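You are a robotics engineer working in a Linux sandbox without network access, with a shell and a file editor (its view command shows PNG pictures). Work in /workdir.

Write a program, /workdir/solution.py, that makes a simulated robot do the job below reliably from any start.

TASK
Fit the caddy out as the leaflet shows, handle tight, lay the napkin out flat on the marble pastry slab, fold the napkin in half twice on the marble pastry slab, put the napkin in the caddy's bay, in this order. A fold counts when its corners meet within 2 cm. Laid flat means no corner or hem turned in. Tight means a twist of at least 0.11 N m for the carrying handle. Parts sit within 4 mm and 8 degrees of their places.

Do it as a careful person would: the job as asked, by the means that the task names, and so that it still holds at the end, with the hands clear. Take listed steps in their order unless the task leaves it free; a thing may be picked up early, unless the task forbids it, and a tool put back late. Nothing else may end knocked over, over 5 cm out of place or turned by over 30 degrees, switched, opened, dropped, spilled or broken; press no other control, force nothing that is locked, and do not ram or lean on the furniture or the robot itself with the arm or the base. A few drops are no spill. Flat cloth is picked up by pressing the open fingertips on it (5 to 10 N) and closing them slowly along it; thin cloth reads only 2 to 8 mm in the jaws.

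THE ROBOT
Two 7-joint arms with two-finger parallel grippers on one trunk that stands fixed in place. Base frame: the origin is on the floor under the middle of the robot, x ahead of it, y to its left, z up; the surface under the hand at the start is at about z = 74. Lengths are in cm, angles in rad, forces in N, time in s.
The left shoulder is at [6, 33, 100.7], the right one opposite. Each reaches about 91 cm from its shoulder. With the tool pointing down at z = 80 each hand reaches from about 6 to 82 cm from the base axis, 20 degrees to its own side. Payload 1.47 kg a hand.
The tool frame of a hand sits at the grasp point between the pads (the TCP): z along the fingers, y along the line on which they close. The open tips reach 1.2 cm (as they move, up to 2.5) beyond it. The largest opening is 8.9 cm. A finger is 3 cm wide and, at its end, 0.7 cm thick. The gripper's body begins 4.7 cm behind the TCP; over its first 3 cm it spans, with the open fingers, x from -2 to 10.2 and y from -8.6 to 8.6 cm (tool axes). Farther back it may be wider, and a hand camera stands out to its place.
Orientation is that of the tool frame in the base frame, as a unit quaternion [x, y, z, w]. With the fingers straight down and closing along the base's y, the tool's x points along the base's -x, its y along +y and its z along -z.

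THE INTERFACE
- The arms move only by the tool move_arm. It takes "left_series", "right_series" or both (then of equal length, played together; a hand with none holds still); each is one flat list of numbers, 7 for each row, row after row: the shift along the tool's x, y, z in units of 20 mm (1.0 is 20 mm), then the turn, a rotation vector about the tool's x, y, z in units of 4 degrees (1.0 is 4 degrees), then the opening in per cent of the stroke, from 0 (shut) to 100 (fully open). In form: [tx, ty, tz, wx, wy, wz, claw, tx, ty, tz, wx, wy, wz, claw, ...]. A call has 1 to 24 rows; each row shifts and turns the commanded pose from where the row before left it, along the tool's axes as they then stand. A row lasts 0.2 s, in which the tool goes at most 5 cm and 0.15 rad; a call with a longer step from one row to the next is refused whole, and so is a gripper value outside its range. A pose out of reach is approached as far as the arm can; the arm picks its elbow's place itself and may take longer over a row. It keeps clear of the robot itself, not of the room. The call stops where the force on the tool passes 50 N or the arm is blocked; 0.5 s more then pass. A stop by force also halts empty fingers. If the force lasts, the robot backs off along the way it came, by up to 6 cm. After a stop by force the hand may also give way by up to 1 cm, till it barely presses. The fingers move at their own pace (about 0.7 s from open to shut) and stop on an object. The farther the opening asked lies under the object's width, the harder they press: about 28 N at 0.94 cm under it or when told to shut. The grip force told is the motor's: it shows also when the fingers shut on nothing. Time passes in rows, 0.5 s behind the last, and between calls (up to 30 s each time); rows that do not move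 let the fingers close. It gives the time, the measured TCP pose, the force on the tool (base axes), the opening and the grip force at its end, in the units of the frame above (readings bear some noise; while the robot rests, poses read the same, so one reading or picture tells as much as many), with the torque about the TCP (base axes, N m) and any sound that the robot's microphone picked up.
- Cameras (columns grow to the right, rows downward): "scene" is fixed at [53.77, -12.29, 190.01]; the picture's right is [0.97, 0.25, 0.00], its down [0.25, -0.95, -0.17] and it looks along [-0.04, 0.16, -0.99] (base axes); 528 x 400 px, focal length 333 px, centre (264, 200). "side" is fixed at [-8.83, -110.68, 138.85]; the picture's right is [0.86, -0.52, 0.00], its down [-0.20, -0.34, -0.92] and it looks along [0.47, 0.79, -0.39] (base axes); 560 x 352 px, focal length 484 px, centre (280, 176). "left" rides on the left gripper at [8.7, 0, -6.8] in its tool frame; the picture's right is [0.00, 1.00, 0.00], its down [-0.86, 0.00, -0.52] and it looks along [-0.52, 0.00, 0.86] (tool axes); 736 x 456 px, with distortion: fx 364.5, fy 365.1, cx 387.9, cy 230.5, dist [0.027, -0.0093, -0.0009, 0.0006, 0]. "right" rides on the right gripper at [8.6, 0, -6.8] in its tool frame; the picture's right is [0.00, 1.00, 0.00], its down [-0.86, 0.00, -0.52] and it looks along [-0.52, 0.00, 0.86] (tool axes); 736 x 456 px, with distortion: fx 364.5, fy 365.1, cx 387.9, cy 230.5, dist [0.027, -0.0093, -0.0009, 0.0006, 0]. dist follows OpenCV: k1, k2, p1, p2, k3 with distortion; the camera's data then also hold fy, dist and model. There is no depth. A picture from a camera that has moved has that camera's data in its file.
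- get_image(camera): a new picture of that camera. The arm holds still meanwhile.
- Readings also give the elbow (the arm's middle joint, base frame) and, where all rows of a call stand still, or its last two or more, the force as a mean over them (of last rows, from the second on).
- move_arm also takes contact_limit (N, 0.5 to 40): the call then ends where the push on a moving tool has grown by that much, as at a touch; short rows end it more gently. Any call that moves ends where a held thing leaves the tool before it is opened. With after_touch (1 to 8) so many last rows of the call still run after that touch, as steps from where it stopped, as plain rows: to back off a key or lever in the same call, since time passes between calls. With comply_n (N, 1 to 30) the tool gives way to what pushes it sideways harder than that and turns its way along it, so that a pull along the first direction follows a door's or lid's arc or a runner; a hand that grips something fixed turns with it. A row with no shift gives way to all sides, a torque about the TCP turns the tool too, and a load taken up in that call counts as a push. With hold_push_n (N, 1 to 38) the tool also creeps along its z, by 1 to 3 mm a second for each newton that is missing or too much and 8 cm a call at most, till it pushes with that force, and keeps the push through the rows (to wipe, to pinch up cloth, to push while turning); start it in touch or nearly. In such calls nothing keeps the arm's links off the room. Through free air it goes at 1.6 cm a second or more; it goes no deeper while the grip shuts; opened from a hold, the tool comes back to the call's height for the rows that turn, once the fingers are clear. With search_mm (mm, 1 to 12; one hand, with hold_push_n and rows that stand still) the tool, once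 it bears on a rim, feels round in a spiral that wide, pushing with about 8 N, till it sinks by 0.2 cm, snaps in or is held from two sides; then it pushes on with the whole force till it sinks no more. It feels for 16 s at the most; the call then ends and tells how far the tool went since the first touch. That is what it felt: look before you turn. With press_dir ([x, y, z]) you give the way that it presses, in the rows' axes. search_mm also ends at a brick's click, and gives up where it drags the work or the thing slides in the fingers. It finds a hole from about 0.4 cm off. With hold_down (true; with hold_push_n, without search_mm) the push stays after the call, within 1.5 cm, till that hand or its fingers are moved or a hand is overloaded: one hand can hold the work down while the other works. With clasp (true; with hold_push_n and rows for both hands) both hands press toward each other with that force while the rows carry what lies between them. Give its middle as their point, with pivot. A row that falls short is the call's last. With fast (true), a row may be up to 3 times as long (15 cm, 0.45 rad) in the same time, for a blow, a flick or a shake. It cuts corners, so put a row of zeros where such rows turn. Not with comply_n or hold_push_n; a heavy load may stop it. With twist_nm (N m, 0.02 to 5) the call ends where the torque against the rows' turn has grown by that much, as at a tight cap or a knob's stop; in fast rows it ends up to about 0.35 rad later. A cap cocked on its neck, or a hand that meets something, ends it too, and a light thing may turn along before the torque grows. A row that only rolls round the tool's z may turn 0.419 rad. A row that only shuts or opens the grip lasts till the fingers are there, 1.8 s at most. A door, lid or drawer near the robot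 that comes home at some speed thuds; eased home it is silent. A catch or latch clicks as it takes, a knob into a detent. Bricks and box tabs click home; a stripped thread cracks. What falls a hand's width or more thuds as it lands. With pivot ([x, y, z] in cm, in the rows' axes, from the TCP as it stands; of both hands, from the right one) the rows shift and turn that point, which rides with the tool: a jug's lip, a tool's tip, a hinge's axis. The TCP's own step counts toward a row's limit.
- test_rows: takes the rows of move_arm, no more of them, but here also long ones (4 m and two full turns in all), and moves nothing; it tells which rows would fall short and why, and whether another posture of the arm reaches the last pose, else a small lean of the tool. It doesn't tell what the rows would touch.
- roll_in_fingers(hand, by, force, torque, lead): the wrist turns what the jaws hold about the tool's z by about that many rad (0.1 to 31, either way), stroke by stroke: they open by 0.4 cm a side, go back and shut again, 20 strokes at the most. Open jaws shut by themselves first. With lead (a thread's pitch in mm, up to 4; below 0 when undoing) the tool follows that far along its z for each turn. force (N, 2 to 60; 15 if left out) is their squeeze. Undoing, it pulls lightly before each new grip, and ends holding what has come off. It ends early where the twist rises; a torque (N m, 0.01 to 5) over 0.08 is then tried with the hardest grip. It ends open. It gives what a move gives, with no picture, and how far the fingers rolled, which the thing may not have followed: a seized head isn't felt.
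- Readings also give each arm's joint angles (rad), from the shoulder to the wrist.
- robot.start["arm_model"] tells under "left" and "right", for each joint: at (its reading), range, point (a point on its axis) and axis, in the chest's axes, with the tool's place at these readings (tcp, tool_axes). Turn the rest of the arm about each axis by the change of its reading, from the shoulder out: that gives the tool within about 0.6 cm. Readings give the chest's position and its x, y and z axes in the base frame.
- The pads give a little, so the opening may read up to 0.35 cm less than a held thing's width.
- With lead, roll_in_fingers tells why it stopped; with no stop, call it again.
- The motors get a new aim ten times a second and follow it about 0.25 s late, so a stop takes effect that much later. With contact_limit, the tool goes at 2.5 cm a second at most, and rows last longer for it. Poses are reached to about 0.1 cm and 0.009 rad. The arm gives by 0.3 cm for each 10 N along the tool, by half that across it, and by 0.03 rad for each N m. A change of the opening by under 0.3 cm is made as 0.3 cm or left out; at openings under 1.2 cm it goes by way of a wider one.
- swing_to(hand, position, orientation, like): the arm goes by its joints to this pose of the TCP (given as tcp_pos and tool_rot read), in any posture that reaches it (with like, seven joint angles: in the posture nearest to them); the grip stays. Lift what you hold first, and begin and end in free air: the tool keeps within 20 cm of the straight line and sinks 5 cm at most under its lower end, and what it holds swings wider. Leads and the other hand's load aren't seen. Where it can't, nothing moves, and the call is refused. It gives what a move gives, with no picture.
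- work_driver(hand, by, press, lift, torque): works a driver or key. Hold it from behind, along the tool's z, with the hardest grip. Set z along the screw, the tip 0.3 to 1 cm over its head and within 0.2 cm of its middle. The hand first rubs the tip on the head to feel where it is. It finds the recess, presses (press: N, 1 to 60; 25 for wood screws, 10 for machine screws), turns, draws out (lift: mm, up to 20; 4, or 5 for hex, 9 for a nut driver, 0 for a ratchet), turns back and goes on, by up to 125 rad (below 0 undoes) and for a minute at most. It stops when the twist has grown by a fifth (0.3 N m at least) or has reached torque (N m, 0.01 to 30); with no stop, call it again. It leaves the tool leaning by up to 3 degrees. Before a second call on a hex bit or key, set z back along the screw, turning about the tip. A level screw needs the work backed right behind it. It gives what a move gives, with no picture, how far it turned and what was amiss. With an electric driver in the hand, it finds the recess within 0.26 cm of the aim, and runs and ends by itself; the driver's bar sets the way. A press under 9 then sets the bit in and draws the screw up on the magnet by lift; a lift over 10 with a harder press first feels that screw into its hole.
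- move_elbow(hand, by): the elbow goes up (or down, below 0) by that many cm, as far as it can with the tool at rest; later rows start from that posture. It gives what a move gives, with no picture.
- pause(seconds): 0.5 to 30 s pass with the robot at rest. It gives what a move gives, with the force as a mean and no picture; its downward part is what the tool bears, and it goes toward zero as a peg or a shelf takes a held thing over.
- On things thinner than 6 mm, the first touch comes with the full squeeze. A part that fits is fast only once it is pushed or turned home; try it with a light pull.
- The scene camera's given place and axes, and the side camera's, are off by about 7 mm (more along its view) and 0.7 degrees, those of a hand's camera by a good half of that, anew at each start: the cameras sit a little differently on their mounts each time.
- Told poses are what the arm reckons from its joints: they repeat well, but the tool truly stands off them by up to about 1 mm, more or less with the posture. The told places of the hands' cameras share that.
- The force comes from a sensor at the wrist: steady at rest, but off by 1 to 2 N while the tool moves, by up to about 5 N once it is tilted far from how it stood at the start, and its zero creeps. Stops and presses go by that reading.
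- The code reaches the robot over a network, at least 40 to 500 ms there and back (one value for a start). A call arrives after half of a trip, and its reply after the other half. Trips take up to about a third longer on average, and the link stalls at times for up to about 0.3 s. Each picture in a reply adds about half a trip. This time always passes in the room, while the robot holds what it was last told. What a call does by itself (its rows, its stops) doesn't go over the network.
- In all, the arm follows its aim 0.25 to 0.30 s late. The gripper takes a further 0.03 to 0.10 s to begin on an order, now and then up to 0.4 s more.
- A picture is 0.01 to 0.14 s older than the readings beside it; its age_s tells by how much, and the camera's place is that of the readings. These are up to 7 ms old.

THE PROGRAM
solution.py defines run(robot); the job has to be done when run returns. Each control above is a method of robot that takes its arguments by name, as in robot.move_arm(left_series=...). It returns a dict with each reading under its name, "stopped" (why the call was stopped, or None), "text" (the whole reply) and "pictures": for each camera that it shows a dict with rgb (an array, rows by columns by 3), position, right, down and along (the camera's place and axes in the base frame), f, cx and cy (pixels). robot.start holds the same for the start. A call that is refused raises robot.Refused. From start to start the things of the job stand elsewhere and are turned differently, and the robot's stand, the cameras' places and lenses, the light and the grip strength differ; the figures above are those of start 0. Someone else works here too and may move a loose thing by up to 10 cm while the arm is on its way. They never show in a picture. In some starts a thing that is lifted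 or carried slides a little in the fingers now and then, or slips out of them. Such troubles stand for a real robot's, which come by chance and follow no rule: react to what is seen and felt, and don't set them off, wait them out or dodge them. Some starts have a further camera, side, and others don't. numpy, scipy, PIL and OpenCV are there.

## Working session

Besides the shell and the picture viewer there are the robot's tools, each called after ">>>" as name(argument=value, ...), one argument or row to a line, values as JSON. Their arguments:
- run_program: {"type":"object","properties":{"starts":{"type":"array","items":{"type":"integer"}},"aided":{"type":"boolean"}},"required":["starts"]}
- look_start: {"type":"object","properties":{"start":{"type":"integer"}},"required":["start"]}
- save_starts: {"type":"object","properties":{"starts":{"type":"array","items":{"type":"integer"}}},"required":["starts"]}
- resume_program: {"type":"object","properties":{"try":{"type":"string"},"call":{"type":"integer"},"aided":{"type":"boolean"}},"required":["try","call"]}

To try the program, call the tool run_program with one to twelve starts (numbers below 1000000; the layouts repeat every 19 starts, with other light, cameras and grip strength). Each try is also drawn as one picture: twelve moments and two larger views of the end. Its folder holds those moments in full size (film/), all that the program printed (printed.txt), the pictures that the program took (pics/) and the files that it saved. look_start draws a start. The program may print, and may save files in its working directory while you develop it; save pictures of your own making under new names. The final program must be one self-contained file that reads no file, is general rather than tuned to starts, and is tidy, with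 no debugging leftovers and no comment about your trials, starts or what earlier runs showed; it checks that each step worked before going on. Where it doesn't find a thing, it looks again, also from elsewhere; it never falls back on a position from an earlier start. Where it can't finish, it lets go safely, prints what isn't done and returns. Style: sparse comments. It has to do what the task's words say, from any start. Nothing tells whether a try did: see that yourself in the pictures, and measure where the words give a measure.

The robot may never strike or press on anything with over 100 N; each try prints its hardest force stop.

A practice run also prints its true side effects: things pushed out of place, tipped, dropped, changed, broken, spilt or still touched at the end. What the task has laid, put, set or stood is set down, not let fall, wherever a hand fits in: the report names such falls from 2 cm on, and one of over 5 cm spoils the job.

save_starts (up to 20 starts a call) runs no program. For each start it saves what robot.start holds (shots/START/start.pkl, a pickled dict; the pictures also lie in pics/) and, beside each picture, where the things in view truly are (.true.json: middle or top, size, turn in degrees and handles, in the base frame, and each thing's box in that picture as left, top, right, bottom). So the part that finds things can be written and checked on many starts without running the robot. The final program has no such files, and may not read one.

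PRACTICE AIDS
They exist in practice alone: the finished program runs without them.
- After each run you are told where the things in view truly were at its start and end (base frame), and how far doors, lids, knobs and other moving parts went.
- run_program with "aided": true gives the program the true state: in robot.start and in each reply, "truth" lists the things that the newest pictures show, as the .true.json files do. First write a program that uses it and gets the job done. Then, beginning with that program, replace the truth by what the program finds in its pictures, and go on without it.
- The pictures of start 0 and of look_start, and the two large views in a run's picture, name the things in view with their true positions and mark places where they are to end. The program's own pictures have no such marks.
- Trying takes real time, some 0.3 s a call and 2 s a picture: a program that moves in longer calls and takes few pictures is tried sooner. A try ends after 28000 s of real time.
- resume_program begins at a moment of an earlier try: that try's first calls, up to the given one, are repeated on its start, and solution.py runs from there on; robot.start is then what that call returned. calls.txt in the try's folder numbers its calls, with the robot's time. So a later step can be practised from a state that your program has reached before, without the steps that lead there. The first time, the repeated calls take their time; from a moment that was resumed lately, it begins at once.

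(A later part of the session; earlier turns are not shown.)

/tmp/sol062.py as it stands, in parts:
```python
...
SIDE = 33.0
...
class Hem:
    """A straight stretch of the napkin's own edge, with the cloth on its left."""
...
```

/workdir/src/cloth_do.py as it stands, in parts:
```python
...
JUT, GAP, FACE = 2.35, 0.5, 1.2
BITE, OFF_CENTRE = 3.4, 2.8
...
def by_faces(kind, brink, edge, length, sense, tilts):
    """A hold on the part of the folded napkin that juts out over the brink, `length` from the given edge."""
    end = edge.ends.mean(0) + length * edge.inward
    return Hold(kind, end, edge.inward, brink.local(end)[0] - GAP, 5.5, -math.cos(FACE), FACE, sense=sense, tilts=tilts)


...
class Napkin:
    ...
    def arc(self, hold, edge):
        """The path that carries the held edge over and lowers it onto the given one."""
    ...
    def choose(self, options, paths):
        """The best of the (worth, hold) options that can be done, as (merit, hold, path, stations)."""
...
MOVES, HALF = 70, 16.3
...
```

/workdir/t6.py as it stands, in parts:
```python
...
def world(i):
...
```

```bash
cd /workdir; sed -n 250,440p src/core.py; cat src/room.py
```

```text
        for index, view in enumerate(views):
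            points, ways = curves(view, x[:count] * spread)
            pixels = view.project(points(x[:count] * spread))
            normals = unit(view.project(points(x[:count] * spread) + 0.01 * ways) - pixels)[:, ::-1] * (-1, 1)
            slope, own = np.zeros((len(pixels), len(x))), slice(count + 2 * index, count + 2 * index + 2)
            for i, nudge in enumerate(0.01 * np.eye(count)):
                slope[:, i] = 100 * ((view.project(points((x[:count] + nudge) * spread)) - pixels) * normals).sum(1)
            slope[:, own] = 0.6 * normals
            probes = (pixels + 0.6 * x[own])[:, None] + steps[:, None] * normals[:, None]
            ahead, behind = (pixel_values(view.soft, probes + side * normals[:, None]) for side in (1, -1))
            change = (ahead - behind) / (ahead + behind + 1).mean(1, keepdims=True)
            change = 2 * np.linalg.norm(2 * change - change[..., 1:2] * (1.6, 1.3, 1.6), axis=-1)
            peak = np.argmax(change * np.exp(-0.7 * (steps / reach) ** 2), 1)
            strength = change[np.arange(len(peak)), peak]
            near = np.maximum(change - 0.7 * strength[:, None], 0) * (abs(steps - steps[peak, None]) < 2.1) + 1e-9
            seen = pixel_values(view.clear, probes).min(1) > 0.99
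            slopes.append(slope)
            gaps.append(near @ steps / near.sum(1) + slope @ x)
            weights.append(seen * ramp(strength, 0.05, 0.14))
            total += seen.sum()
        slopes, gaps, weights = map(np.concatenate, (slopes, gaps, weights))
        for _ in range(8):
            misfit = slopes @ x - gaps
            trust = 0.5 * weights / (1 + (misfit / (0.25 * reach)) ** 2)
            x = np.linalg.solve(slopes.T * trust @ slopes + np.eye(len(x)), slopes.T * trust @ gaps)
    return x[:count] * spread, float(weights @ ramp(abs(misfit), 1.6, 0.8) / max(total, 20))


# ---------------------------------------------------------------- robot

class Rig:
    """The two arms and their cameras, addressed by poses in the base frame."""

    def __init__(self, robot):
        self.robot, self.state = robot, robot.start
        self.grip = dict.fromkeys(HANDS, 100.0)
        self.mount, self.white = {}, {}
        chest = np.array(robot.start["chest position"], float)
        model = robot.start["arm_model"]
        self.shoulder = {hand: chest + model[hand]["point"][0] for hand in HANDS}
        self.sense = {hand: -np.sign(np.dot(model[hand]["axis"][6], model[hand]["tool_axes"][2]))
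                      for hand in HANDS}
        self.yaw = {hand: np.sign(model[hand]["axis"][0][2]) for hand in HANDS}
        self.table, self.shortfalls = 74.0, 0

    def pose(self, hand):
        return (np.array(self.state[hand + "_tcp_pos"], float),
                Rotation.from_quat(self.state[hand + "_tool_rot"]).as_matrix())

    def width(self, hand):
        return float(self.state[hand + "_gripper_width"])

    def force(self, hand):
        return np.array(self.state.get(hand + "_mean force", self.state[hand + "_ft_force"]), float)

    def outward(self, hand, point):
        return bearing(np.asarray(point)[:2] - self.shoulder[hand][:2])

    def wrist(self, hand):
        """How far the camera's side is turned from pointing away from the shoulder."""
        position, axes = self.pose(hand)
        joint = self.sense[hand] * self.state[hand + "_joint angles"][6]
        return joint + wrap(split(axes)[1] - self.outward(hand, position) - joint)

    def slack(self, hand, position, axes):
        """How much farther the arm could stretch, or fold, at this pose."""
        arm = position - 24.7 * axes[..., 2] - self.shoulder[hand]
        along = (arm * axes[..., 2]).sum(-1)
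        stretch = np.hypot(along, np.sqrt((arm * arm).sum(-1) - along ** 2) - 7.6)
        return np.min([64.4 - stretch, np.linalg.norm(arm[..., :2], axis=-1) - 20.0, position[..., 0] - 21.0], axis=0)

    def in_reach(self, hand, position, axes):
        """The nearest pose toward or away from the shoulder that the arm reaches."""
        shifts = np.arange(-40, 40, 0.5)
        positions = position + np.outer(shifts, at(ray(self.outward(hand, position)), 0))
        return positions[np.argmax(np.minimum(self.slack(hand, positions, axes), 0.6) - 0.01 * abs(shifts))], axes

    def call(self, name, **arguments):
        try:
            self.state = getattr(self.robot, name)(**arguments)
        except self.robot.Refused as refusal:
            raise Halted(str(refusal)) from refusal
        return self.state["stopped"]

    def look(self, camera):
        hand = ()
        if camera in HANDS:
            self.call("pause", seconds=0.5)
            hand = camera, self.pose(camera), self.width(camera), self.mount.get(camera)
        return View(self.picture(camera), *hand, white=self.white.get(camera))

    def picture(self, camera):
        return self.robot.get_image(camera=camera)["pictures"][camera]

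    def leg(self, hand, start, end, wrist, step):
        """The poses between two poses, turning the way that the wrist can."""
        (p0, r0), (p1, r1) = start, end
        (swing0, heading0), (swing1, heading1) = split(r0), split(r1)
        spin = wrap(heading1 - heading0)
        after = wrist + spin - wrap(self.outward(hand, p1) - self.outward(hand, p0))
        if abs(after) > max(np.pi, abs(wrist)) and abs(spin) > 0.15:
            spin, after = spin - math.copysign(2 * np.pi, after), after - math.copysign(2 * np.pi, after)
        tilt = norm(swing1 - swing0)
        turning = math.hypot(spin, tilt) + 0.3 * min(abs(spin), tilt)
        count = max(norm(p1 - p0) / step, turning / 0.145, 1)

        def pose_at(t):
            return p0 + t * (p1 - p0), turn(swing0 + t * (swing1 - swing0)) @ tool(heading0 + t * spin)

        return math.ceil(count - 1e-6), pose_at, after

    def trace(self, stations, step=4.5):
        """Each hand's (position, axes, grip) row by row, through stations that give hands such a triple.

        None keeps a value; a station may also give its own "step" and a least number of "rows".
        """
        hands = [hand for hand in HANDS if any(hand in station for station in stations)]
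        trace = {hand: [(*self.pose(hand), self.grip[hand])] for hand in hands}
        wrist = {hand: self.wrist(hand) for hand in hands}
        for station in stations:
            legs = {}
            for hand in hands:
                given = tuple(station.get(hand, ())) + (None,) * 3
                position, axes, grip = (old if new is None else new for old, new in zip(trace[hand][-1], given))
                rows, pose_at, wrist[hand] = self.leg(hand, trace[hand][-1][:2], (position, axes), wrist[hand],
                                                      station.get("step", step))
                legs[hand] = rows, pose_at, float(np.clip(grip, 0, 100))
            count = max(max(rows for rows, _, _ in legs.values()), station.get("rows", 1))
            for hand, (_, pose_at, grip) in legs.items():
                trace[hand] += [(*pose_at((i + 1) / count), grip) for i in range(count)]
        return trace

    def play(self, rows, **options):
        """Runs rows for one hand or both; tells whether they ended at a touch that was asked for."""
        total = len(next(iter(rows.values())))
        size = math.ceil(total / math.ceil(total / 24))
        for first in range(0, total, size):
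            parts = {hand: part[first:first + size] for hand, part in rows.items()}
            self.grip.update({hand: part[-1][6] for hand, part in parts.items()})
            stopped = self.call("move_arm", **options, **{hand + "_series": [float(v) for row in part for v in row]
                                                          for hand, part in parts.items()})
            if stopped and "left the tool" in stopped:
                raise Slipped(stopped)
            if stopped and ("passed its limit" in stopped or "blocked" in stopped):
                raise Halted(stopped)
            if stopped or "out of reach" in self.state["text"]:
                return bool(stopped)
        return False

    @staticmethod
    def rows(trace):
        return [[*(r0.T @ (p1 - p0) / 2), *(np.degrees(rotvec(r0.T @ r1)) / 4), grip]
                for (p0, r0, _), (p1, r1, grip) in zip(trace, trace[1:])]

    def possible(self, stations):
        """Asks the robot whether its arms could follow the stations."""
        series = {}
        for hand, trace in self.trace(stations).items():
            picks = np.unique(np.linspace(0, len(trace) - 1, 25).round().astype(int))
            series[hand + "_series"] = np.ravel(self.rows([trace[i] for i in picks])).tolist()
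        try:
            return "fall short" not in self.robot.test_rows(**series)["text"]
        except self.robot.Refused:
            return True

    def move(self, stations, step=4.5, **options):
        traces = self.trace(stations, step)
        touched = self.play({hand: self.rows(trace) for hand, trace in traces.items()}, **options)
        if not options and any(norm(self.pose(hand)[0] - trace[-1][0]) > 1.5 for hand, trace in traces.items()):
            self.shortfalls += 1
            raise Short("a pose is out of reach")
        return touched

    def go(self, hand, *stops, step=4.5, **options):
        return self.move([{hand: stop} for stop in stops], step, **options)

    def above(self, hand, height, grip=None):
        """The hand's pose, raised if it is lower than this over the table."""
        position, axes = self.pose(hand)
        return *self.in_reach(hand, at(position, max(position[2], self.table + height)), axes), grip

    def over(self, hand, spot, height, offset=(0, 0)):
        """The pose for a picture of a spot on the table."""
        eye = at(np.add(spot[:2], offset), self.table + height)
        return self.in_reach(hand, *aimed(eye, at(spot, self.table), self.outward(hand, spot)))

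    def parked(self, hand):
        side = np.sign(self.shoulder[hand][1])
        return at(self.shoulder[hand][:2] + [34, 10 * side], self.table + 34), tool(0.3 * side, 0.25)
# ---------------------------------------------------------------- room for the hands

# The hand behind its fingers as spheres (x, y, z, radius) in the tool's axes.
BODY = np.array([(0, 0, -6.7, 2.0), (0, 3.3, -6.7, 2.0), (0, -3.3, -6.7, 2.0), (0, 6.5, -6.8, 2.2),
                 (0, -6.5, -6.8, 2.2), (4.2, 0, -7.0, 2.3), (8.0, 1.6, -7.1, 2.5), (8.0, -1.6, -7.1, 2.5),
                 (6, 0, -12, 3.0), (0, 0, -12, 4.4), (0, 0, -18, 5.2), (0, 0, -25, 5.5)])
FOREARM, UPPER_ARM, LINKS = 35.1, 29.8, np.linspace(0, 1, 5)
ARM_RADII = np.concatenate([BODY[:, 3], np.full(len(LINKS), 6.0)])
WRIST_RANGE = 2.85
AMPLE = 3.0


def finger_shape(width):
    y, tip = width / 2, tip_length(width)
    one = np.array([(x, y + 0.38, tip - 0.4, 0.42) for x in (-1.1, 0, 1.1)]
                   + [(x, y + 0.6, tip - 1.7, 0.62) for x in (-0.9, 0.9)]
                   + [(x, y + 1.1, tip - 3.4, 1.1) for x in (-0.5, 0.5)] + [(0, y + 2.0, -3.4, 1.9)])
    return np.concatenate([one, one * (1, -1, 1, 1)])


SOLID_HAND = np.concatenate([finger_shape(width) for width in (STROKE, 6, 3, 0)])


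class Room:
    """Boxes with rounded sides that the hands keep clear of, and ways between them."""

    def __init__(self, rig):
        self.rig, self.boxes = rig, {}
        self.brink = Rect((0, -999), -np.pi / 2)

    def add(self, name, rect, top, radius=0.0):
        self.boxes[name] = rect, top, radius

    def distance(self, points, skip=()):
        nearest = np.full(points.shape[:-1], 99.0)
        for name, (rect, top, radius) in self.boxes.items():
            if name not in skip:
                beside = np.linalg.norm(np.maximum(abs(rect.local(points)) - rect.size / 2, 0), axis=-1)
                nearest = np.minimum(nearest, np.hypot(np.maximum(beside - radius, 0), np.maximum(points[..., 2] - top, 0)))
        return nearest

    def arm(self, hand, positions, axes):
        body = positions[:, None] + BODY[:, :3] @ axes.transpose(0, 2, 1)
        back = self.rig.shoulder[hand] - body[:, -1]
        wrist = body[:, -1] + 7.6 * unit(back - axes[..., 2] * (back * axes[..., 2]).sum(1, keepdims=True))
        span = np.linalg.norm(self.rig.shoulder[hand] - wrist, axis=1, keepdims=True)
        way, along = (self.rig.shoulder[hand] - wrist) / span, (span ** 2 + FOREARM ** 2 - UPPER_ARM ** 2) / (2 * span)
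        forearm = along * way + np.sqrt(np.maximum(FOREARM ** 2 - along ** 2, 0)) * unit(UP - way * way[:, 2:])
        return np.concatenate([body, wrist[:, None] + LINKS[:, None] * forearm[:, None]], 1)

    def margins(self, hand, positions, axes, front, skip=(), floor=None):
        """The least room left in each pose by the arm and by the spheres at its front."""
        arm, ahead = self.arm(hand, positions, axes), positions[:, None] + front[:, :3] @ axes.transpose(0, 2, 1)
        beside, above = self.brink.local(arm)[..., 0], arm[..., 2] - max(self.rig.table, floor or 0)
        room = [4 * self.rig.slack(hand, positions, axes),
                (self.distance(np.concatenate([arm, ahead], 1), skip) - np.append(ARM_RADII, front[:, 3])).min(1),
                (np.hypot(np.maximum(beside, 0), np.maximum(above, 0)) - ARM_RADII).min(1)]
        if floor:
            room.append((ahead[..., 2] - front[:, 3]).min(1) - floor + 0.4)
        return np.min(room, axis=0)

    def travel(self, hand, goal, front, floor, skip=(), grip=None, wanted=2.0):
        """Takes a hand to a pose by the lowest way that leaves the wanted room."""
        rig = self.rig
        start, ways = rig.pose(hand), []
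        other = self.arm(OTHER[hand], *(part[None] for part in rig.pose(OTHER[hand])))[0]
        lowest = min((p + front[:, :3] @ axes.T)[:, 2].min() - p[2] for p, axes in (start, goal)) - front[:, 3].min()
        pose_at = rig.leg(hand, start, goal, rig.wrist(hand), 1)[1]
        aside = at(across(unit((goal[0] - start[0])[:2])), 0)
        options = lattice((0, 1.5, 3, 5, 8, 12, 17, 26), (0, -6, 6, -12, 12), (0.5, 1, 0))
        for lift, detour, turned in sorted(options, key=lambda option: abs(option) @ (1, 0.15, 0)):
            first, last = (rig.in_reach(hand, at(p, max(p[2], floor + 0.7 - lowest + lift)), axes) for p, axes in (start, goal))
            middle = rig.in_reach(hand, (first[0] + last[0]) / 2 + detour * aside, pose_at(turned)[1])
            way = [first, (*middle, grip), last, goal]
            trace = rig.trace([{hand: stop} for stop in way], 1.5)[hand]
            positions, axes = (np.array(column) for column in list(zip(*trace))[:2])
            level = np.linalg.norm(positions[:, None, :2] - [start[0][:2], goal[0][:2]], axis=-1).min(1) > 1.0
            level |= np.array([min(norm(r - start[1]), norm(r - goal[1])) > 0.2 for r in axes])
            apart = np.linalg.norm(self.arm(hand, positions, axes)[:, :, None] - other, axis=-1) - ARM_RADII[:, None] - ARM_RADII
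            margin = np.minimum(self.margins(hand, positions, axes, front, skip), apart.min((1, 2)))[level].min(initial=AMPLE)
            ways.append((margin - 0.002 * len(ways), way))
            if margin > wanted:
                break
        rig.go(hand, *max(ways, key=lambda way: way[0])[1])

    def reach(self, hand, goal, grip=None):
        self.travel(hand, goal, SOLID_HAND, self.rig.table + 9, grip=grip)

    def park(self, hand):
        """Takes a hand out of the way, after the other one if that blocks it."""
        rig, other = self.rig, OTHER[hand]
        if norm(rig.pose(hand)[0] - rig.parked(hand)[0]) < 1:
            return
        for mover in (hand, other, hand):
            with suppress(Halted):
                self.reach(mover, rig.parked(mover), 100)
                if mover == hand:
                    return
        self.unwind(hand)

    def unwind(self, hand):
        """Parks a hand by the arm's joints, with the elbow over the line from the shoulder to the hand."""
        rig, (position, axes) = self.rig, self.rig.parked(hand)
        with suppress(Halted):
            rig.go(hand, rig.above(hand, 44))
        log(rig, 'UNWIND', hand, np.round(rig.state[hand + "_joint angles"], 1))
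        rig.call("swing_to", hand=hand, position=at(position, rig.table + 44).tolist(),
                 orientation=Rotation.from_matrix(axes).as_quat().tolist(),
                 like=[float(rig.yaw[hand] * rig.outward(hand, position)), -0.3, 0.0, 2.1, 0.0, 1.5, 0.0])
        log(rig, ' unwound', hand, np.round(rig.state[hand + "_joint angles"], 1))
        rig.go(hand, (position, axes))

    def wound(self, hand, limit):
        """Whether the arm's elbow has wandered this far to the side, or its wrist has flipped."""
        joints = self.rig.state[hand + "_joint angles"]
        return abs(joints[2]) > limit or joints[5] < -0.2

    def straighten(self, hand):
        if self.wound(hand, 1.2):
            self.park(hand)
            if self.wound(hand, 1.0):
                with suppress(Halted):
                    self.unwind(hand)

    def view(self, hand, spot, height, offset):
        try:
            self.reach(hand, self.rig.over(hand, spot, height, offset), 100)
        except Halted:
            self.park(hand)
            self.straighten(hand)
            self.reach(hand, self.rig.over(hand, spot, height, offset), 100)
        return self.rig.look(hand)

    def postures(self, grips, leans, front, stiffness):
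        """For hands given as (fingertips, heading, wrist) the best of their (lean, toward): score and axes."""
        options = []
        for hand, (tips, heading, wrist) in grips.items():
            choices = np.array(leans(hand, tips, heading))
            axes = tool(heading, choices[:, 0], choices[:, 1])
            positions = tips - TIP * axes[..., 2]
            most = min(AMPLE, 10 * (WRIST_RANGE - abs(wrist)), (norm((tips - self.rig.shoulder[hand])[:2]) - 19) / 2)
            margin = np.minimum(self.margins(hand, positions, axes, front), most)
            options.append((margin, choices[:, 0] ** 2 - choices[:, 0].min() ** 2, axes, self.arm(hand, positions, axes)))
        score, cost = options[0][:2]
        if len(options) == 2:
            (margin0, cost0, _, arm0), (margin1, cost1, _, arm1) = options
            apart = np.linalg.norm(arm0[:, None, :, None] - arm1[None, :, None], axis=-1)
            apart = (apart - ARM_RADII[:, None] - ARM_RADII).min((2, 3))
            score, cost = np.minimum(np.minimum.outer(margin0, margin1), apart - 1.0), np.add.outer(cost0, cost1)
        score = np.minimum(score, score / (1 + stiffness * cost))
        best = np.unravel_index(np.argmax(score - 2 * cost), score.shape)
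        return float(score[best]), {hand: option[2][i] for hand, option, i in zip(grips, options, best)}


def calibrate(rig, hand, spot):
    """Finds how a camera sits on its mount, with bare marble behind the fingers."""
    for heading in rig.outward(hand, spot) + np.array([0.0, 0.5]):
        views = []
        for height in (21, 14):
            position = at(spot + 0.25 * height * ray(heading), rig.table + height)
            rig.go(hand, (*rig.in_reach(hand, position, tool(heading, 0.4)), 100))
            views.append(rig.look(hand))
        rig.mount[hand] = fit_mount(views)
        if rig.mount[hand] is not None:
            return


def survey(rig, room):
    """Finds the slab, the leaflet and the table's height, and calibrates the cameras on the way."""
    for shift in ((0, 0), (10, 0), (0, 12), (0, -12)):
        spots = {hand: rig.shoulder[hand][:2] * (1, 0.75) + (43, 0) + shift for hand in HANDS}
        rig.move([{hand: rig.above(hand, 34, 100) for hand in HANDS},
                  {hand: rig.over(hand, spots[hand], 52, (-10, 0)) for hand in HANDS}])
        views = [rig.look(camera) for camera in ("left", "right", "scene")]
        slab, bare = find_slab(views, rig.table)
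        if slab:
            break
    else:
        raise Failed("the marble slab was not found")
    rig.move([{hand: rig.over(hand, spots[hand] * (1, 0.6) + (27, 10), 44, (-36, spots[hand][1] / 2)) for hand in HANDS}])
    views += [rig.look(hand) for hand in HANDS]
    rig.move([{hand: rig.parked(hand) for hand in HANDS}])
    for hand in HANDS:
        calibrate(rig, hand, bare)
        if hand == "right":
            rig.go(hand, (at(bare, rig.table + 5), tool(rig.outward(hand, bare))))
            if rig.go(hand, (at(bare, rig.table - 1), None), step=0.4, contact_limit=2):
                rig.call("pause", seconds=0.5)
                rig.table = rig.pose(hand)[0][2] - tip_length(rig.width(hand)) + 0.03 * rig.force(hand)[2]
        rig.go(hand, rig.above(hand, 16), rig.parked(hand))
    for view in views:
        view.correct(np.zeros(6) if rig.mount.get(view.hand) is None else rig.mount[view.hand])
    slab = refine_slab([view for view in views if view.hand], slab, rig.table)
    for view in views:
        white = marble_white(view, slab, rig.table)
        view.white = rig.white.setdefault(view.hand or "scene", np.array([215.0, 205, 190]) if white is None else white)
    room.brink = Rect(slab.world((0, -SLAB[1] / 2 - RIM)), slab.angle - np.pi / 2)
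    leaflet = find_leaflet(views, slab, rig.table)
    log(rig, 'survey', slab.centre, slab.angle, rig.table, 'leaf', leaflet and (leaflet.centre, np.degrees(leaflet.angle)), find_leaflet.info, rig.mount, rig.white)
    if leaflet is None:
        raise Failed("the leaflet was not found")
    for level in range(1, 5):
        room.add(f"leaflet {level}", Rect(leaflet.centre, leaflet.angle, (LEAFLET[0] * (1.25 - level / 4), LEAFLET[1])),
                 rig.table + LEAFLET_HEIGHT * level / 4, 0.3)
    return slab, views
```

```bash
cd /workdir; sed -n 44,80p runs/066_start200/log.txt | cut -c1-330; echo; sed -n 62,84p runs/066_start224/log.txt | cut -c1-330; cat t6.py fake.py
```

```text
[372/865] widths [0.22, 0.18]
[376/877] LAY stroke [36.94, -31.95] -180 28.55 sense 1 ['right', 'left'] to [-12.6, -2.5] -180 lean [0.03, 0.02] [0.03, 0.02] best [0, 'stroke'] tag [7.8, 8.1, True, -0.02] q1 [0.6, -0.5] cpu 0.06 tests [1]
[411/927] LOOK 20 open 0.99 top 76.1 gaps [31.5, 32.6, 32.7, 33.0, 45.1, 46.6] z [0.1, 0.7, 0.4, 2.1] area 1.01 size [33.14, 33.08] edges [33.21, 33.06, 33.09, 33.16] dents [0.7, 0.4, 0.4, 1.2, 0.2, 0.2, 0.3, 0.2, 0.1, 0.4, 0.4, 0.7] cut 0 hems [[33, 2.0], [33, 1.5], [32, 1.5], [31, 1.0], [4, 0.5]]
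[411/927] STAGE 0 1 []
[411/928] LAY stroke [57.0, -18.95] 45 0.0 sense 1 ['left'] to [7.46, 10.5] 45 lean [0.12] [0.12] best [0, 'stroke'] tag [4.8, 6.01, True, -0.02] q1 [-0.2, -0.5] cpu 0.02 tests [1]
[435/967] LOOK 21 open 0.99 top 75.3 gaps [32.5, 32.7, 33.0, 33.0, 46.2, 46.6] z [0.1, 0.7, 0.4, 1.2] area 1.01 size [33.15, 33.07] edges [33.12, 33.07, 33.18, 33.12] dents [0.7, 0.4, 0.5, 0.4, 0.2, 0.2, 0.3, 0.2, 0.2, 0.5, 0.4, 0.8] cut 0 hems [[33, 2.0], [33, 1.5], [33, 2.0], [33, 1.5]]
[435/967] STAGE 0 2 []
[435/969] LAY half [58.03, -31.74] 0 28.72 sense 1 ['left', 'right'] to [10.85, -2.0] 0 lean [0.24, 0.03] [0.1, 0.0] best [2, 'half'] tag [3.4, 4.0, True, 0.02] q1 [-0.2, -0.5] cpu 0.24 tests [1]
[453/994] widths [0.59, 0.18]
[454/1000] widths [0.15, 0.18]
[467/1049] SEAM [[1.39, -16.95], [1.87, 16.49]] 0.44
[467/1049] HEM 23 [63.79, -31.44] 0.02 [[1.3, -16.8, 0.1], [1.9, 15.9, 0.4], [-12.6, -16.7, 11.5], [-12.7, 13.7, 12.8]]
[471/1063] widths [0.15, 0.18]
[475/1080] RELEASED 24 half 1 2.3 [[0.2, -16.5, 0.1], [0.3, 16.2, 0.4], [-0.9, -16.7, 0.7], [-0.7, 15.4, 2.0]]
[475/1081] LAY stroke [57.42, -31.58] -1 28.72 sense 1 ['left', 'right'] to [7.88, -2.14] -1 lean [0.24, 0.01] [0.24, 0.01] best [0, 'stroke'] tag [7.8, 8.1, True, -0.02] q1 [0.7, -0.4] cpu 0.06 tests [1]
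[509/1149] LOOK 26 open 0.51 top 75.9 gaps [0.3, 1.7, 32.6, 32.8, 33.1, 33.3] z [0.2, 0.1, 0.3, 1.9] local [[0.7, 16.3], [0.9, 16.5], [-1.0, -16.7], [-0.6, -16.2]] area 0.5 size [33.22, 16.33] edges [32.92, 16.26, 33.53, 16.38] dents [0.4, 0.1, 0.3, 0.3] cut 0 hems [[34, 2.0], [16, 2.0], [16, 2.0], [33, 2.0]]
[509/1149] STAGE 1 0 0.53
[509/1149] GAP 26 1 1.72 1.98 m 0.9100000262260437 doubt 0.0 seen [[-0.4, -0.3], [0.0, 0.1], [1.6, -0.6]] q [[0.3, 0.6, 1.9], [-0.0, 0.1, 0.3]]
[509/1149] NO PLAN [[0, 'touch']]
[509/1150] FELT 1 0.0 1.72 [[0.3, 0.6, 1.9], [-0.0, 0.1, 0.3]]
[509/1151] GAP 27 1 0.3 0.51 m 0.9599999785423279 doubt 0.0 seen [[-0.1, -0.0], [0.3, 0.3], [-0.1, 0.1]] q [[-0.1, -0.2, 0.2], [0.1, -0.4, 0.1]]
[509/1151] LAY touch [59.78, -42.55] -48 0.0 sense 1 ['right'] to [14.25, -17.57] -48 lean [0.01] [0.01] best [0, 'touch'] tag [8.0, 0.0, False, 0] q1 [0.5, -0.4] cpu 0.01 tests [1]
[524/1194] FEEL right 0.05 0.08 [-0.49, 0.4] [0.3, -0.33] 7.06 7.05
[525/1199] FELT 1 0.05 0.47 [[-0.3, -0.1, 0.3], [0.0, -0.4, 0.1]]
[525/1199] jut -5.98 -0.06
[527/1201] UNWIND left [0.6, -0.7, -0.5, 2.0, -0.4, 1.5, 0.4]
[529/1203]  unwound left [-0.3, -0.6, 0.0, 2.0, -0.0, 1.4, 0.0]
[534/1210] UNWIND right [-0.5, -0.6, 0.1, 2.0, 0.1, 1.4, -0.1]
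[536/1211]  unwound right [-0.3, -0.6, 0.0, 2.0, -0.0, 1.4, 0.0]
[544/1223] LOOK 30 open 0.51 top 75.9 gaps [0.5, 1.7, 32.5, 32.8, 32.9, 33.3] z [0.3, 0.1, 0.3, 1.9] local [[0.5, 16.3], [0.8, 16.6], [-0.9, -16.7], [-0.5, -16.2]] area 0.5 size [33.22, 16.36] edges [32.9, 16.25, 33.51, 16.44] dents [0.5, 0.0, 0.4, 0.2] cut 0 hems [[34, 2.0], [17, 1.5], [16, 2.0], [33, 1.5]]
[544/1223] STAGE 1 1 0.51
[544/1223] jut -5.96 -0.06
[544/1223] NO PLAN [[32, 'hem'], [28, 'hem']]
[544/1237] LAY tip [61.39, -45.92] -39 0.0 sense 1 ['right'] to [23.82, -10.64] -30 lean [0.01] [0.0] best [0, 'tip'] tag [6.5, 4.6, False, 0.0] q1 [-0.3, -0.2] cpu 5.59 tests [1, 1, 1, 1, 1]
[568/1319] widths [0.48]
[569/1330] widths [0.22]
[578/1378] widths [0.22]

[457/1162] widths [0.25]
[463/1199] widths [0.22]
[467/1221] RELEASED 28 fold -1 2.3 [[1.6, -5.8, 1.1], [1.4, -6.1, 0.1], [1.3, -5.9, 1.1], [1.5, -6.0, 0.1]]
[471/1226] LOOK 29 open 0.26 top 75.5 gaps [0.1, 0.3, 1.0, 1.0, 1.0, 1.1] z [0.1, 1.1, 1.1, 0.1] local [[-0.0, 0.1], [0.1, -0.1], [-0.2, -0.1], [0.1, 0.1]] area 0.26 size [16.63, 16.62] edges [16.47, 16.32, 16.77, 16.85] dents [0.2, 0.2, 0.4, 0.3] cut 0 hems [[17, 2.0], [17, 2.0], [16, 2.0], [17, 2.0]]
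[471/1226] STAGE 2 0 0.55
[471/1226] GAP 29 2 1.06 0.63 m 0.949999988079071 doubt 0.0 seen [[0.1, 0.1], [0.1, 0.0], [0.1, -0.2], [0.2, 0.4]] q [[-0.2, 0.3, 1.1], [0.1, 0.1, 1.1], [-0.1, 0.1, 0.1], [0.0, -0.1, 0.1]]
[471/1227] LAY touch [54.21, -23.64] 45 0.0 sense 1 ['right'] to [-1.1, 5.06] 45 lean [0.01] [0.01] best [0, 'touch'] tag [8.0, 0.0, False, 0] q1 [-0.5, 1.4] cpu 0.01 tests [1]
[489/1290] FEEL right 0.07 0.24 [-0.45, 0.03] [-0.4, -0.6] 6.96 6.92
[490/1300] FELT 2 0.07 1.06 [[-0.2, 0.2, 1.1], [0.1, -0.1, 1.0], [0.0, -0.2, 0.1], [-0.2, -0.0, 0.1]]
[490/1300] jut -14.82 0.01
[490/1308] LAY slide [51.74, -28.15] 0 0.0 sense 1 ['right'] to [-7.78, -20.88] 0 lean [0.01] [0.01] best [0, 'slide'] tag [2.0, 4.0, False, 0] q1 [-0.5, 2.3] cpu 0.02 tests [1, 1, 1]
[511/1387] LOOK 31 open 0.26 top 75.2 gaps [0.2, 0.3, 1.0, 1.0, 1.0, 1.1] z [0.1, 1.1, 1.1, 0.1] local [[-0.2, 0.0], [0.2, -0.0], [-0.1, -0.1], [0.0, 0.1]] area 0.26 size [16.51, 16.63] edges [16.53, 16.5, 16.47, 16.81] dents [0.3, 0.1, 0.4, 0.1] cut 0 hems [[17, 2.0], [17, 2.0], [16, 2.0], [17, 2.0]]
[511/1387] STAGE 2 1 -1.99
[522/1404] caddy [0.87, 0.99] [[53.52, 9.39], 93.71] {'centre': [53.6, 9.4, 75.9], 'yaw': 94.0, 'tilt': 0, 'foot_top_z': [75.0, 76.8]}
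[522/1404] jut 2.3 0.01
[522/1412] LAY stow [51.99, -49.47] -90 0.0 sense -1 ['right'] to [-3.59, 40.31] 94 lean [1.2] [0.19] best [2, 'stow'] tag [1.8, 5.5, -0.36, 1.2] q1 [-0.0, 0.8] cpu 0.09 tests [1, 1]
[535/1428] side True 0.03 [-0.2, -1.3, 0.0]
[538/1440] widths [0.4]
[541/1467] widths [0.36]
[550/1520]   ! right hand out of reach, approached as far as the arm can: row 8 (row 8: joint 1 at its end (1 is at the shoulder); short by 1.0 cm and 0.0 rad) [-0.5, -0.6, 0.2, 2.3, 0.1, 1.2, -0.1] [3.1, -1.2, -1.6, 1.3, -1.3, 1.6, 1.2]
   HALTED ('a pose is out of reach',)
[552/1524]   ! right hand out of reach, approached as far as the arm can: row 1 (row 1: joint 1 at its end (1 is at the shoulder); short by 1.7 cm and 0.017 rad) [-0.5, -0.6, 0.2, 2.3, 0.1, 1.2, -0.1] [3.1, -1.2, -1.6, 1.3, -1.3, 1.6, 1.2]
   HALTED ('a pose is out of reach',)
"""dry run of flat -> fold -> fold -> stow for layouts"""
import sys,os,time; from tr import *; from fake import Fake
src=open('solution.py').read(); os.chdir('/tmp'); ns={}; exec(compile(src,'solution.py','exec'),ns); globals().update(ns); os.chdir('/workdir')
Fake.test_rows=lambda s,**k: dict(text='ok')
def world(i):
    T=truth(i); rob=Fake(start(i)); rob.thick=0.4; rig=Rig(rob); room=Room(rig); ns['LOG']=open(os.devnull,'w'); slab=Rect(T['marble pastry slab']['top'],0,SLAB); c=T['table caddy']
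    L=T.get('caddy leaflet',dict(centre=np.array(c['centre'][:2])+(30,8),yaw=-90))
    for level in range(1,5): room.add(f"leaflet {level}", Rect(L['centre'], np.radians(L['yaw']+90), (LEAFLET[0] * (1.25 - level / 4), LEAFLET[1])), 74+ LEAFLET_HEIGHT * level / 4, 0.3)
    room.brink=Rect(slab.world((0,-24.3)),-np.pi/2)
    rig.move([{h:rig.parked(h) for h in HANDS}])
    f=Fitter.__new__(Fitter); f.rig,f.room,f.slab,f.hand,f.places,f.seated,f.top=rig,room,slab,'left',{},set(SHAPES),76.8; f.note_caddy(Rect(c['centre'],np.radians(c['yaw']),CADDY))
    f.find_caddy=lambda:None
    return Napkin(rig,room,slab,f)
ns['trailing_hem']=lambda v,seam,z,slab: (Hem(*seam.world([(1,-16),(1.5,17)])),0.3); Napkin.released=lambda *a: None; Rig.look=lambda *a: None
class C:
    def __init__(s,r): s.shape=r; s.edges=edges_of(r); s.centre=r.centre; s.corners=s.outline=r.corners(); s.top_corner=lambda i:(s.corners[i],0.9); s.dents=[(0,c,unit(c-r.centre)) for c in s.corners for _ in range(3)]
if __name__=='__main__':
  for i in map(int,sys.argv[1:]):
    nap=world(i); slab=nap.slab; out=[]; t0=time.time(); P=[]
    def lp(self,plan,options,t):
        P.append(plan)
        if not plan: out.append('NONE'); return
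        hold,path,st=plan
        if hold.kind=='stroke': out.append('s'+''.join(h[0] for h in st[0])); return
        m=min(nap.room.margins(h,np.array([s[h][0] for s in st]),np.array([s[h][1] for s in st]),finger_shape(0)).min() for h in st[0])
        out.append('%s %s %d>%d m%.1f l%.2f/%.2f/%.2f %.0fs'%(hold.kind,''.join(h[0] for h in st[0]),np.degrees(wrap(hold.frame.angle)),np.degrees(wrap(path[-1][0].angle+np.pi*(hold.sense<0))),m,*[max(norm(split(r)[0]) for _,r in s.values()) for s in (st[0],st[-min(6,len(st))],st[-1])],time.process_time()-t))
    ns['log_plan']=lp
    if i==0: nap.shake_off()
    nap.attempt([(0,by_chord(slab.centre+(-8,9),slab.centre+(3,-4),slab.centre+(3,3),s)) for s in (1,-1)],nap.lays,nap.carry)
    nap.attempt([(0,by_hem(h,s)) for h in edges_of(Rect(slab.centre+(-3,3),0.1,(33,33))) for s in (1,-1)],nap.lays,nap.carry)
    if 1:
        hold,path,_=[p for p in P if p and p[0].kind=='hem'][-1]; g=path[-1][0]; sh=Rect(g.world(hold.outline.mean(0)),g.angle,(33,33)); out.append(str((sh.centre-slab.centre).round(1)))
        if nap.fold(C(sh)):
            hold,path,_=[p for p in P if p and p[0].kind=='half'][-1]; g=path[-1][0]; sh=Rect(g.world((hold.depth-8.25,0)),g.angle,(16.5,33)); out.append(str((sh.centre-slab.centre).round(1)))
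            [nap.lump(C(sh),k) for k in nap.open_corners(C(sh))]
            if i%2: sp=nap.spines; nap.unfold(C(sh)); nap.spines=sp
            if nap.fold_again(C(sh)):
                g=P[-1][1][-1][0].centre; sh=Rect(g+(0,6-16.5),0,(16.5,33)); sh=Rect(g+(0,16.5-6),0,(16.5,33))
                if nap.fold_again(C(sh)):
                    sh=Rect(sh.centre+(0,8.25),0,(16.5,16.5)); [nap.lump(C(sh),k) for k in nap.open_corners(C(sh))]

                    for _ in range(1):
                      if nap.stow(C(sh)):
                        g=P[-1][1][-1][0].centre; nap.stow(C(Rect(g+(0,2.15),0,(16.3,16.3)))); g=P[-1][1][-1][0].centre; sh=Rect(g+(0,6.5),0,(16.3,16.3)); out.append(str((sh.centre-slab.centre).round(1)))
    [nap.lump(C(Rect(nap.bay.centre,nap.bay.angle,(16.3,16.3))),k) for k in range(4)]
    print(i,'caddy',round(np.degrees(nap.caddy.angle)),' | '.join(out),flush=True)
"""Kinematics-only stand-in for the robot, to catch plain bugs; pictures come from a callback."""
import numpy as np, pickle
from scipy.spatial.transform import Rotation as R
class Fake:
    class Refused(Exception): pass
    def __init__(s,start):
        s.start=start; s.st={k:v for k,v in start.items() if k!='pictures'}; s.t=0
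    def out(s): return dict(s.st,stopped=None,text='',time_s=s.t)
    def move_arm(s,**k):
        for h in ('left','right'):
            if h+'_series' in k:
                rows=np.reshape(k[h+'_series'],(-1,7)); assert 1<=len(rows)<=24
                p=np.array(s.st[h+'_tcp_pos'],float); r=R.from_quat(s.st[h+'_tool_rot'])
                for w in rows:
                    assert np.linalg.norm(w[:3])*2<=5 and np.radians(np.linalg.norm(w[3:6])*4)<=0.15,w
                    p=p+r.apply(w[:3]*2); r=r*R.from_rotvec(np.radians(w[3:6]*4))
                s.st[h+'_tcp_pos']=p; s.st[h+'_tool_rot']=r.as_quat(); s.st[h+'_gripper_width']=max(rows[-1,6]*0.089,getattr(s,'thick',0.2))
                x=r.as_matrix()[:,0]; sh=np.array([6,33 if h=='left' else -33]); a=np.arctan2(x[1],x[0])-np.arctan2(p[1]-sh[1],p[0]-sh[0])
                s.st[h+'_joint angles']=[0]*6+[(a+np.pi)%(2*np.pi)-np.pi]
        s.t+=0.2*len(rows)+0.8; return s.out()
    def pause(s,seconds): s.t+=seconds; return s.out()
    def roll_in_fingers(s,**k): return dict(s.out(),text='tight')
    def get_image(s,camera): return dict(pictures={camera:s.start['pictures'][camera]})
```

```bash
cd /workdir; head -3 runs/066_start200/log.txt | cut -c1-300; cat > t7.py <<'E'
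from t6 import *
import t6
ns['log_plan']=lambda *a: None
for i in map(int,sys.argv[1:]):
    nap=world(i); slab=nap.slab; out=[]
    for sp in (1,-1):
      row=[]
      for dx in (-12,-8,-4,0,4,8,12):
        nap.spines=[np.array([sp,0.])]; brink=nap.room.brink
        there=Hem(*brink.world([(JUT - SIDE, dx + HALF / 2), (JUT - SIDE, dx - HALF / 2)]))
        aside=lambda edge: Hem(*(edge.ends - math.copysign(OFF_CENTRE, edge.way @ nap.spines[0]) * edge.way))
        r=nap.choose([(0, by_faces("fold", brink, aside(there), SIDE, -1, (0.35, 0, -0.25, -0.6)))], lambda hold: nap.arc(hold, aside(there)))
        row.append('%4.1f'%r[0] if r[1:] else '  - ')
      out.append(' '.join(row))
    print(i, slab.centre.round(1), ' | '.join(out))
E
python t7.py $(seq 0 18)
```

```text
[45/66] survey [49.54, -29.44] 0.0 74.04 leaf [[80.48, 7.13], -14.22] 0.5899999737739563 {'left': [0.18, -0.12, 0.67, 0.0, -0.0, -0.01], 'right': [0.22, 0.14, -0.33, 0.0, -0.0, -0.0]} {'left': [226.0800018310547, 222.61000061035156, 210.0399932861328], 'right': [221.38999938964844, 211.4799957275390
[45/67] caddy [0.89, 0.96] [[45.04, 5.1], 19.81] {'centre': [44.9, 5.1, 75.9], 'yaw': 20.0, 'tilt': 0, 'foot_top_z': [75.0, 76.8]}
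[49/73] LOOK 10 open 0.27 top 81.0 gaps [10.9, 12.2, 15.1, 17.0, 17.1, 22.0] z [0.1, 0.1, 0.1, 0.1] area 0.26 size [19.67, 14.8] edges [21.63, 16.54, 18.17, 12.11] dents [0.2, 19.7, 17.7, 0.8, 12.3, 13.9, 0.1, 17.7, 19.7, 0.6, 13.9, 12.3] cut 0 hems []
0 [ 49.5 -19.5]  6.0  6.0  6.0  6.0  6.0  6.0  6.0 |  6.0  6.0  6.0  6.0  6.0  5.6   - 
1 [ 49.5 -24.5]  6.0  6.0  6.0  6.0  6.0  6.0   -  |  6.0  6.0  6.0  6.0  1.4   -    - 
2 [ 44.5 -19.5]  4.9  6.0  6.0  6.0  6.0  6.0  5.7 |  6.0  6.0  6.0  6.0  6.0  4.9   - 
3 [ 54.5 -29.5]  6.0  6.0  6.0   -    -    -    -  |  6.0  6.0   -    -    -    -    - 
4 [ 54.5 -29.5]  6.0  6.0  6.0   -    -    -    -  |  6.0  6.0   -    -    -    -    - 
5 [ 59.5 -19.5]  6.0  6.0  6.0  6.0  3.1   -    -  |  6.0  6.0  6.0   -    -    -    - 
6 [ 44.5 -19.5]  4.9  6.0  6.0  6.0  6.0  6.0  6.0 |  6.0  6.0  6.0  6.0  6.0  6.0  0.7
7 [ 49.5 -24.5]  6.0  6.0  6.0  6.0  6.0  6.0   -  |  6.0  6.0  6.0  6.0  1.6   -    - 
8 [ 54.5 -24.5]  6.0  6.0  6.0  6.0  5.0   -    -  |  6.0  6.0  6.0   -    -    -    - 
9 [ 44.5 -24.5]  4.8  6.0  6.0  6.0  6.0  3.2  0.2 |  6.0  6.0  6.0  6.0  1.6   -    - 
10 [ 49.5 -29.5]  5.8  4.4  6.0  6.0  0.8   -    -  |  5.2  6.0  6.0   -    -    -    - 
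11 [ 54.5 -29.5]  6.0  6.0  6.0   -    -    -    -  |  6.0  6.0   -    -    -    -    - 
12 [ 44.5 -14.5]  4.7  6.0  6.0  6.0  6.0  6.0  6.0 |  6.0  6.0  6.0  6.0  6.0  6.0  6.0
13 [ 44.5 -19.5]  4.9  6.0  6.0  6.0  6.0  6.0  6.0 |  6.0  6.0  6.0  6.0  6.0  6.0  5.7
14 [ 44.5 -14.5]  4.3  5.7  6.0  6.0  6.0  6.0  6.0 |  6.0  6.0  6.0  6.0  6.0  4.0   - 
15 [ 59.5 -24.5]  6.0  6.0  6.0   -    -    -    -  |  6.0  6.0   -    -    -    -    - 
16 [ 44.5 -29.5]  4.7  6.0  6.0  6.0  6.0  5.4   -  |  6.0  6.0  6.0  6.0   -    -    - 
17 [ 44.5 -14.5]  4.7  6.0  6.0  6.0  6.0  6.0  6.0 |  6.0  6.0  6.0  6.0  6.0  6.0  6.0
18 [ 54.5 -19.5]  6.0  6.0  6.0  6.0  6.0  6.0   -  |  6.0  6.0  6.0  6.0   -    -    - 
```

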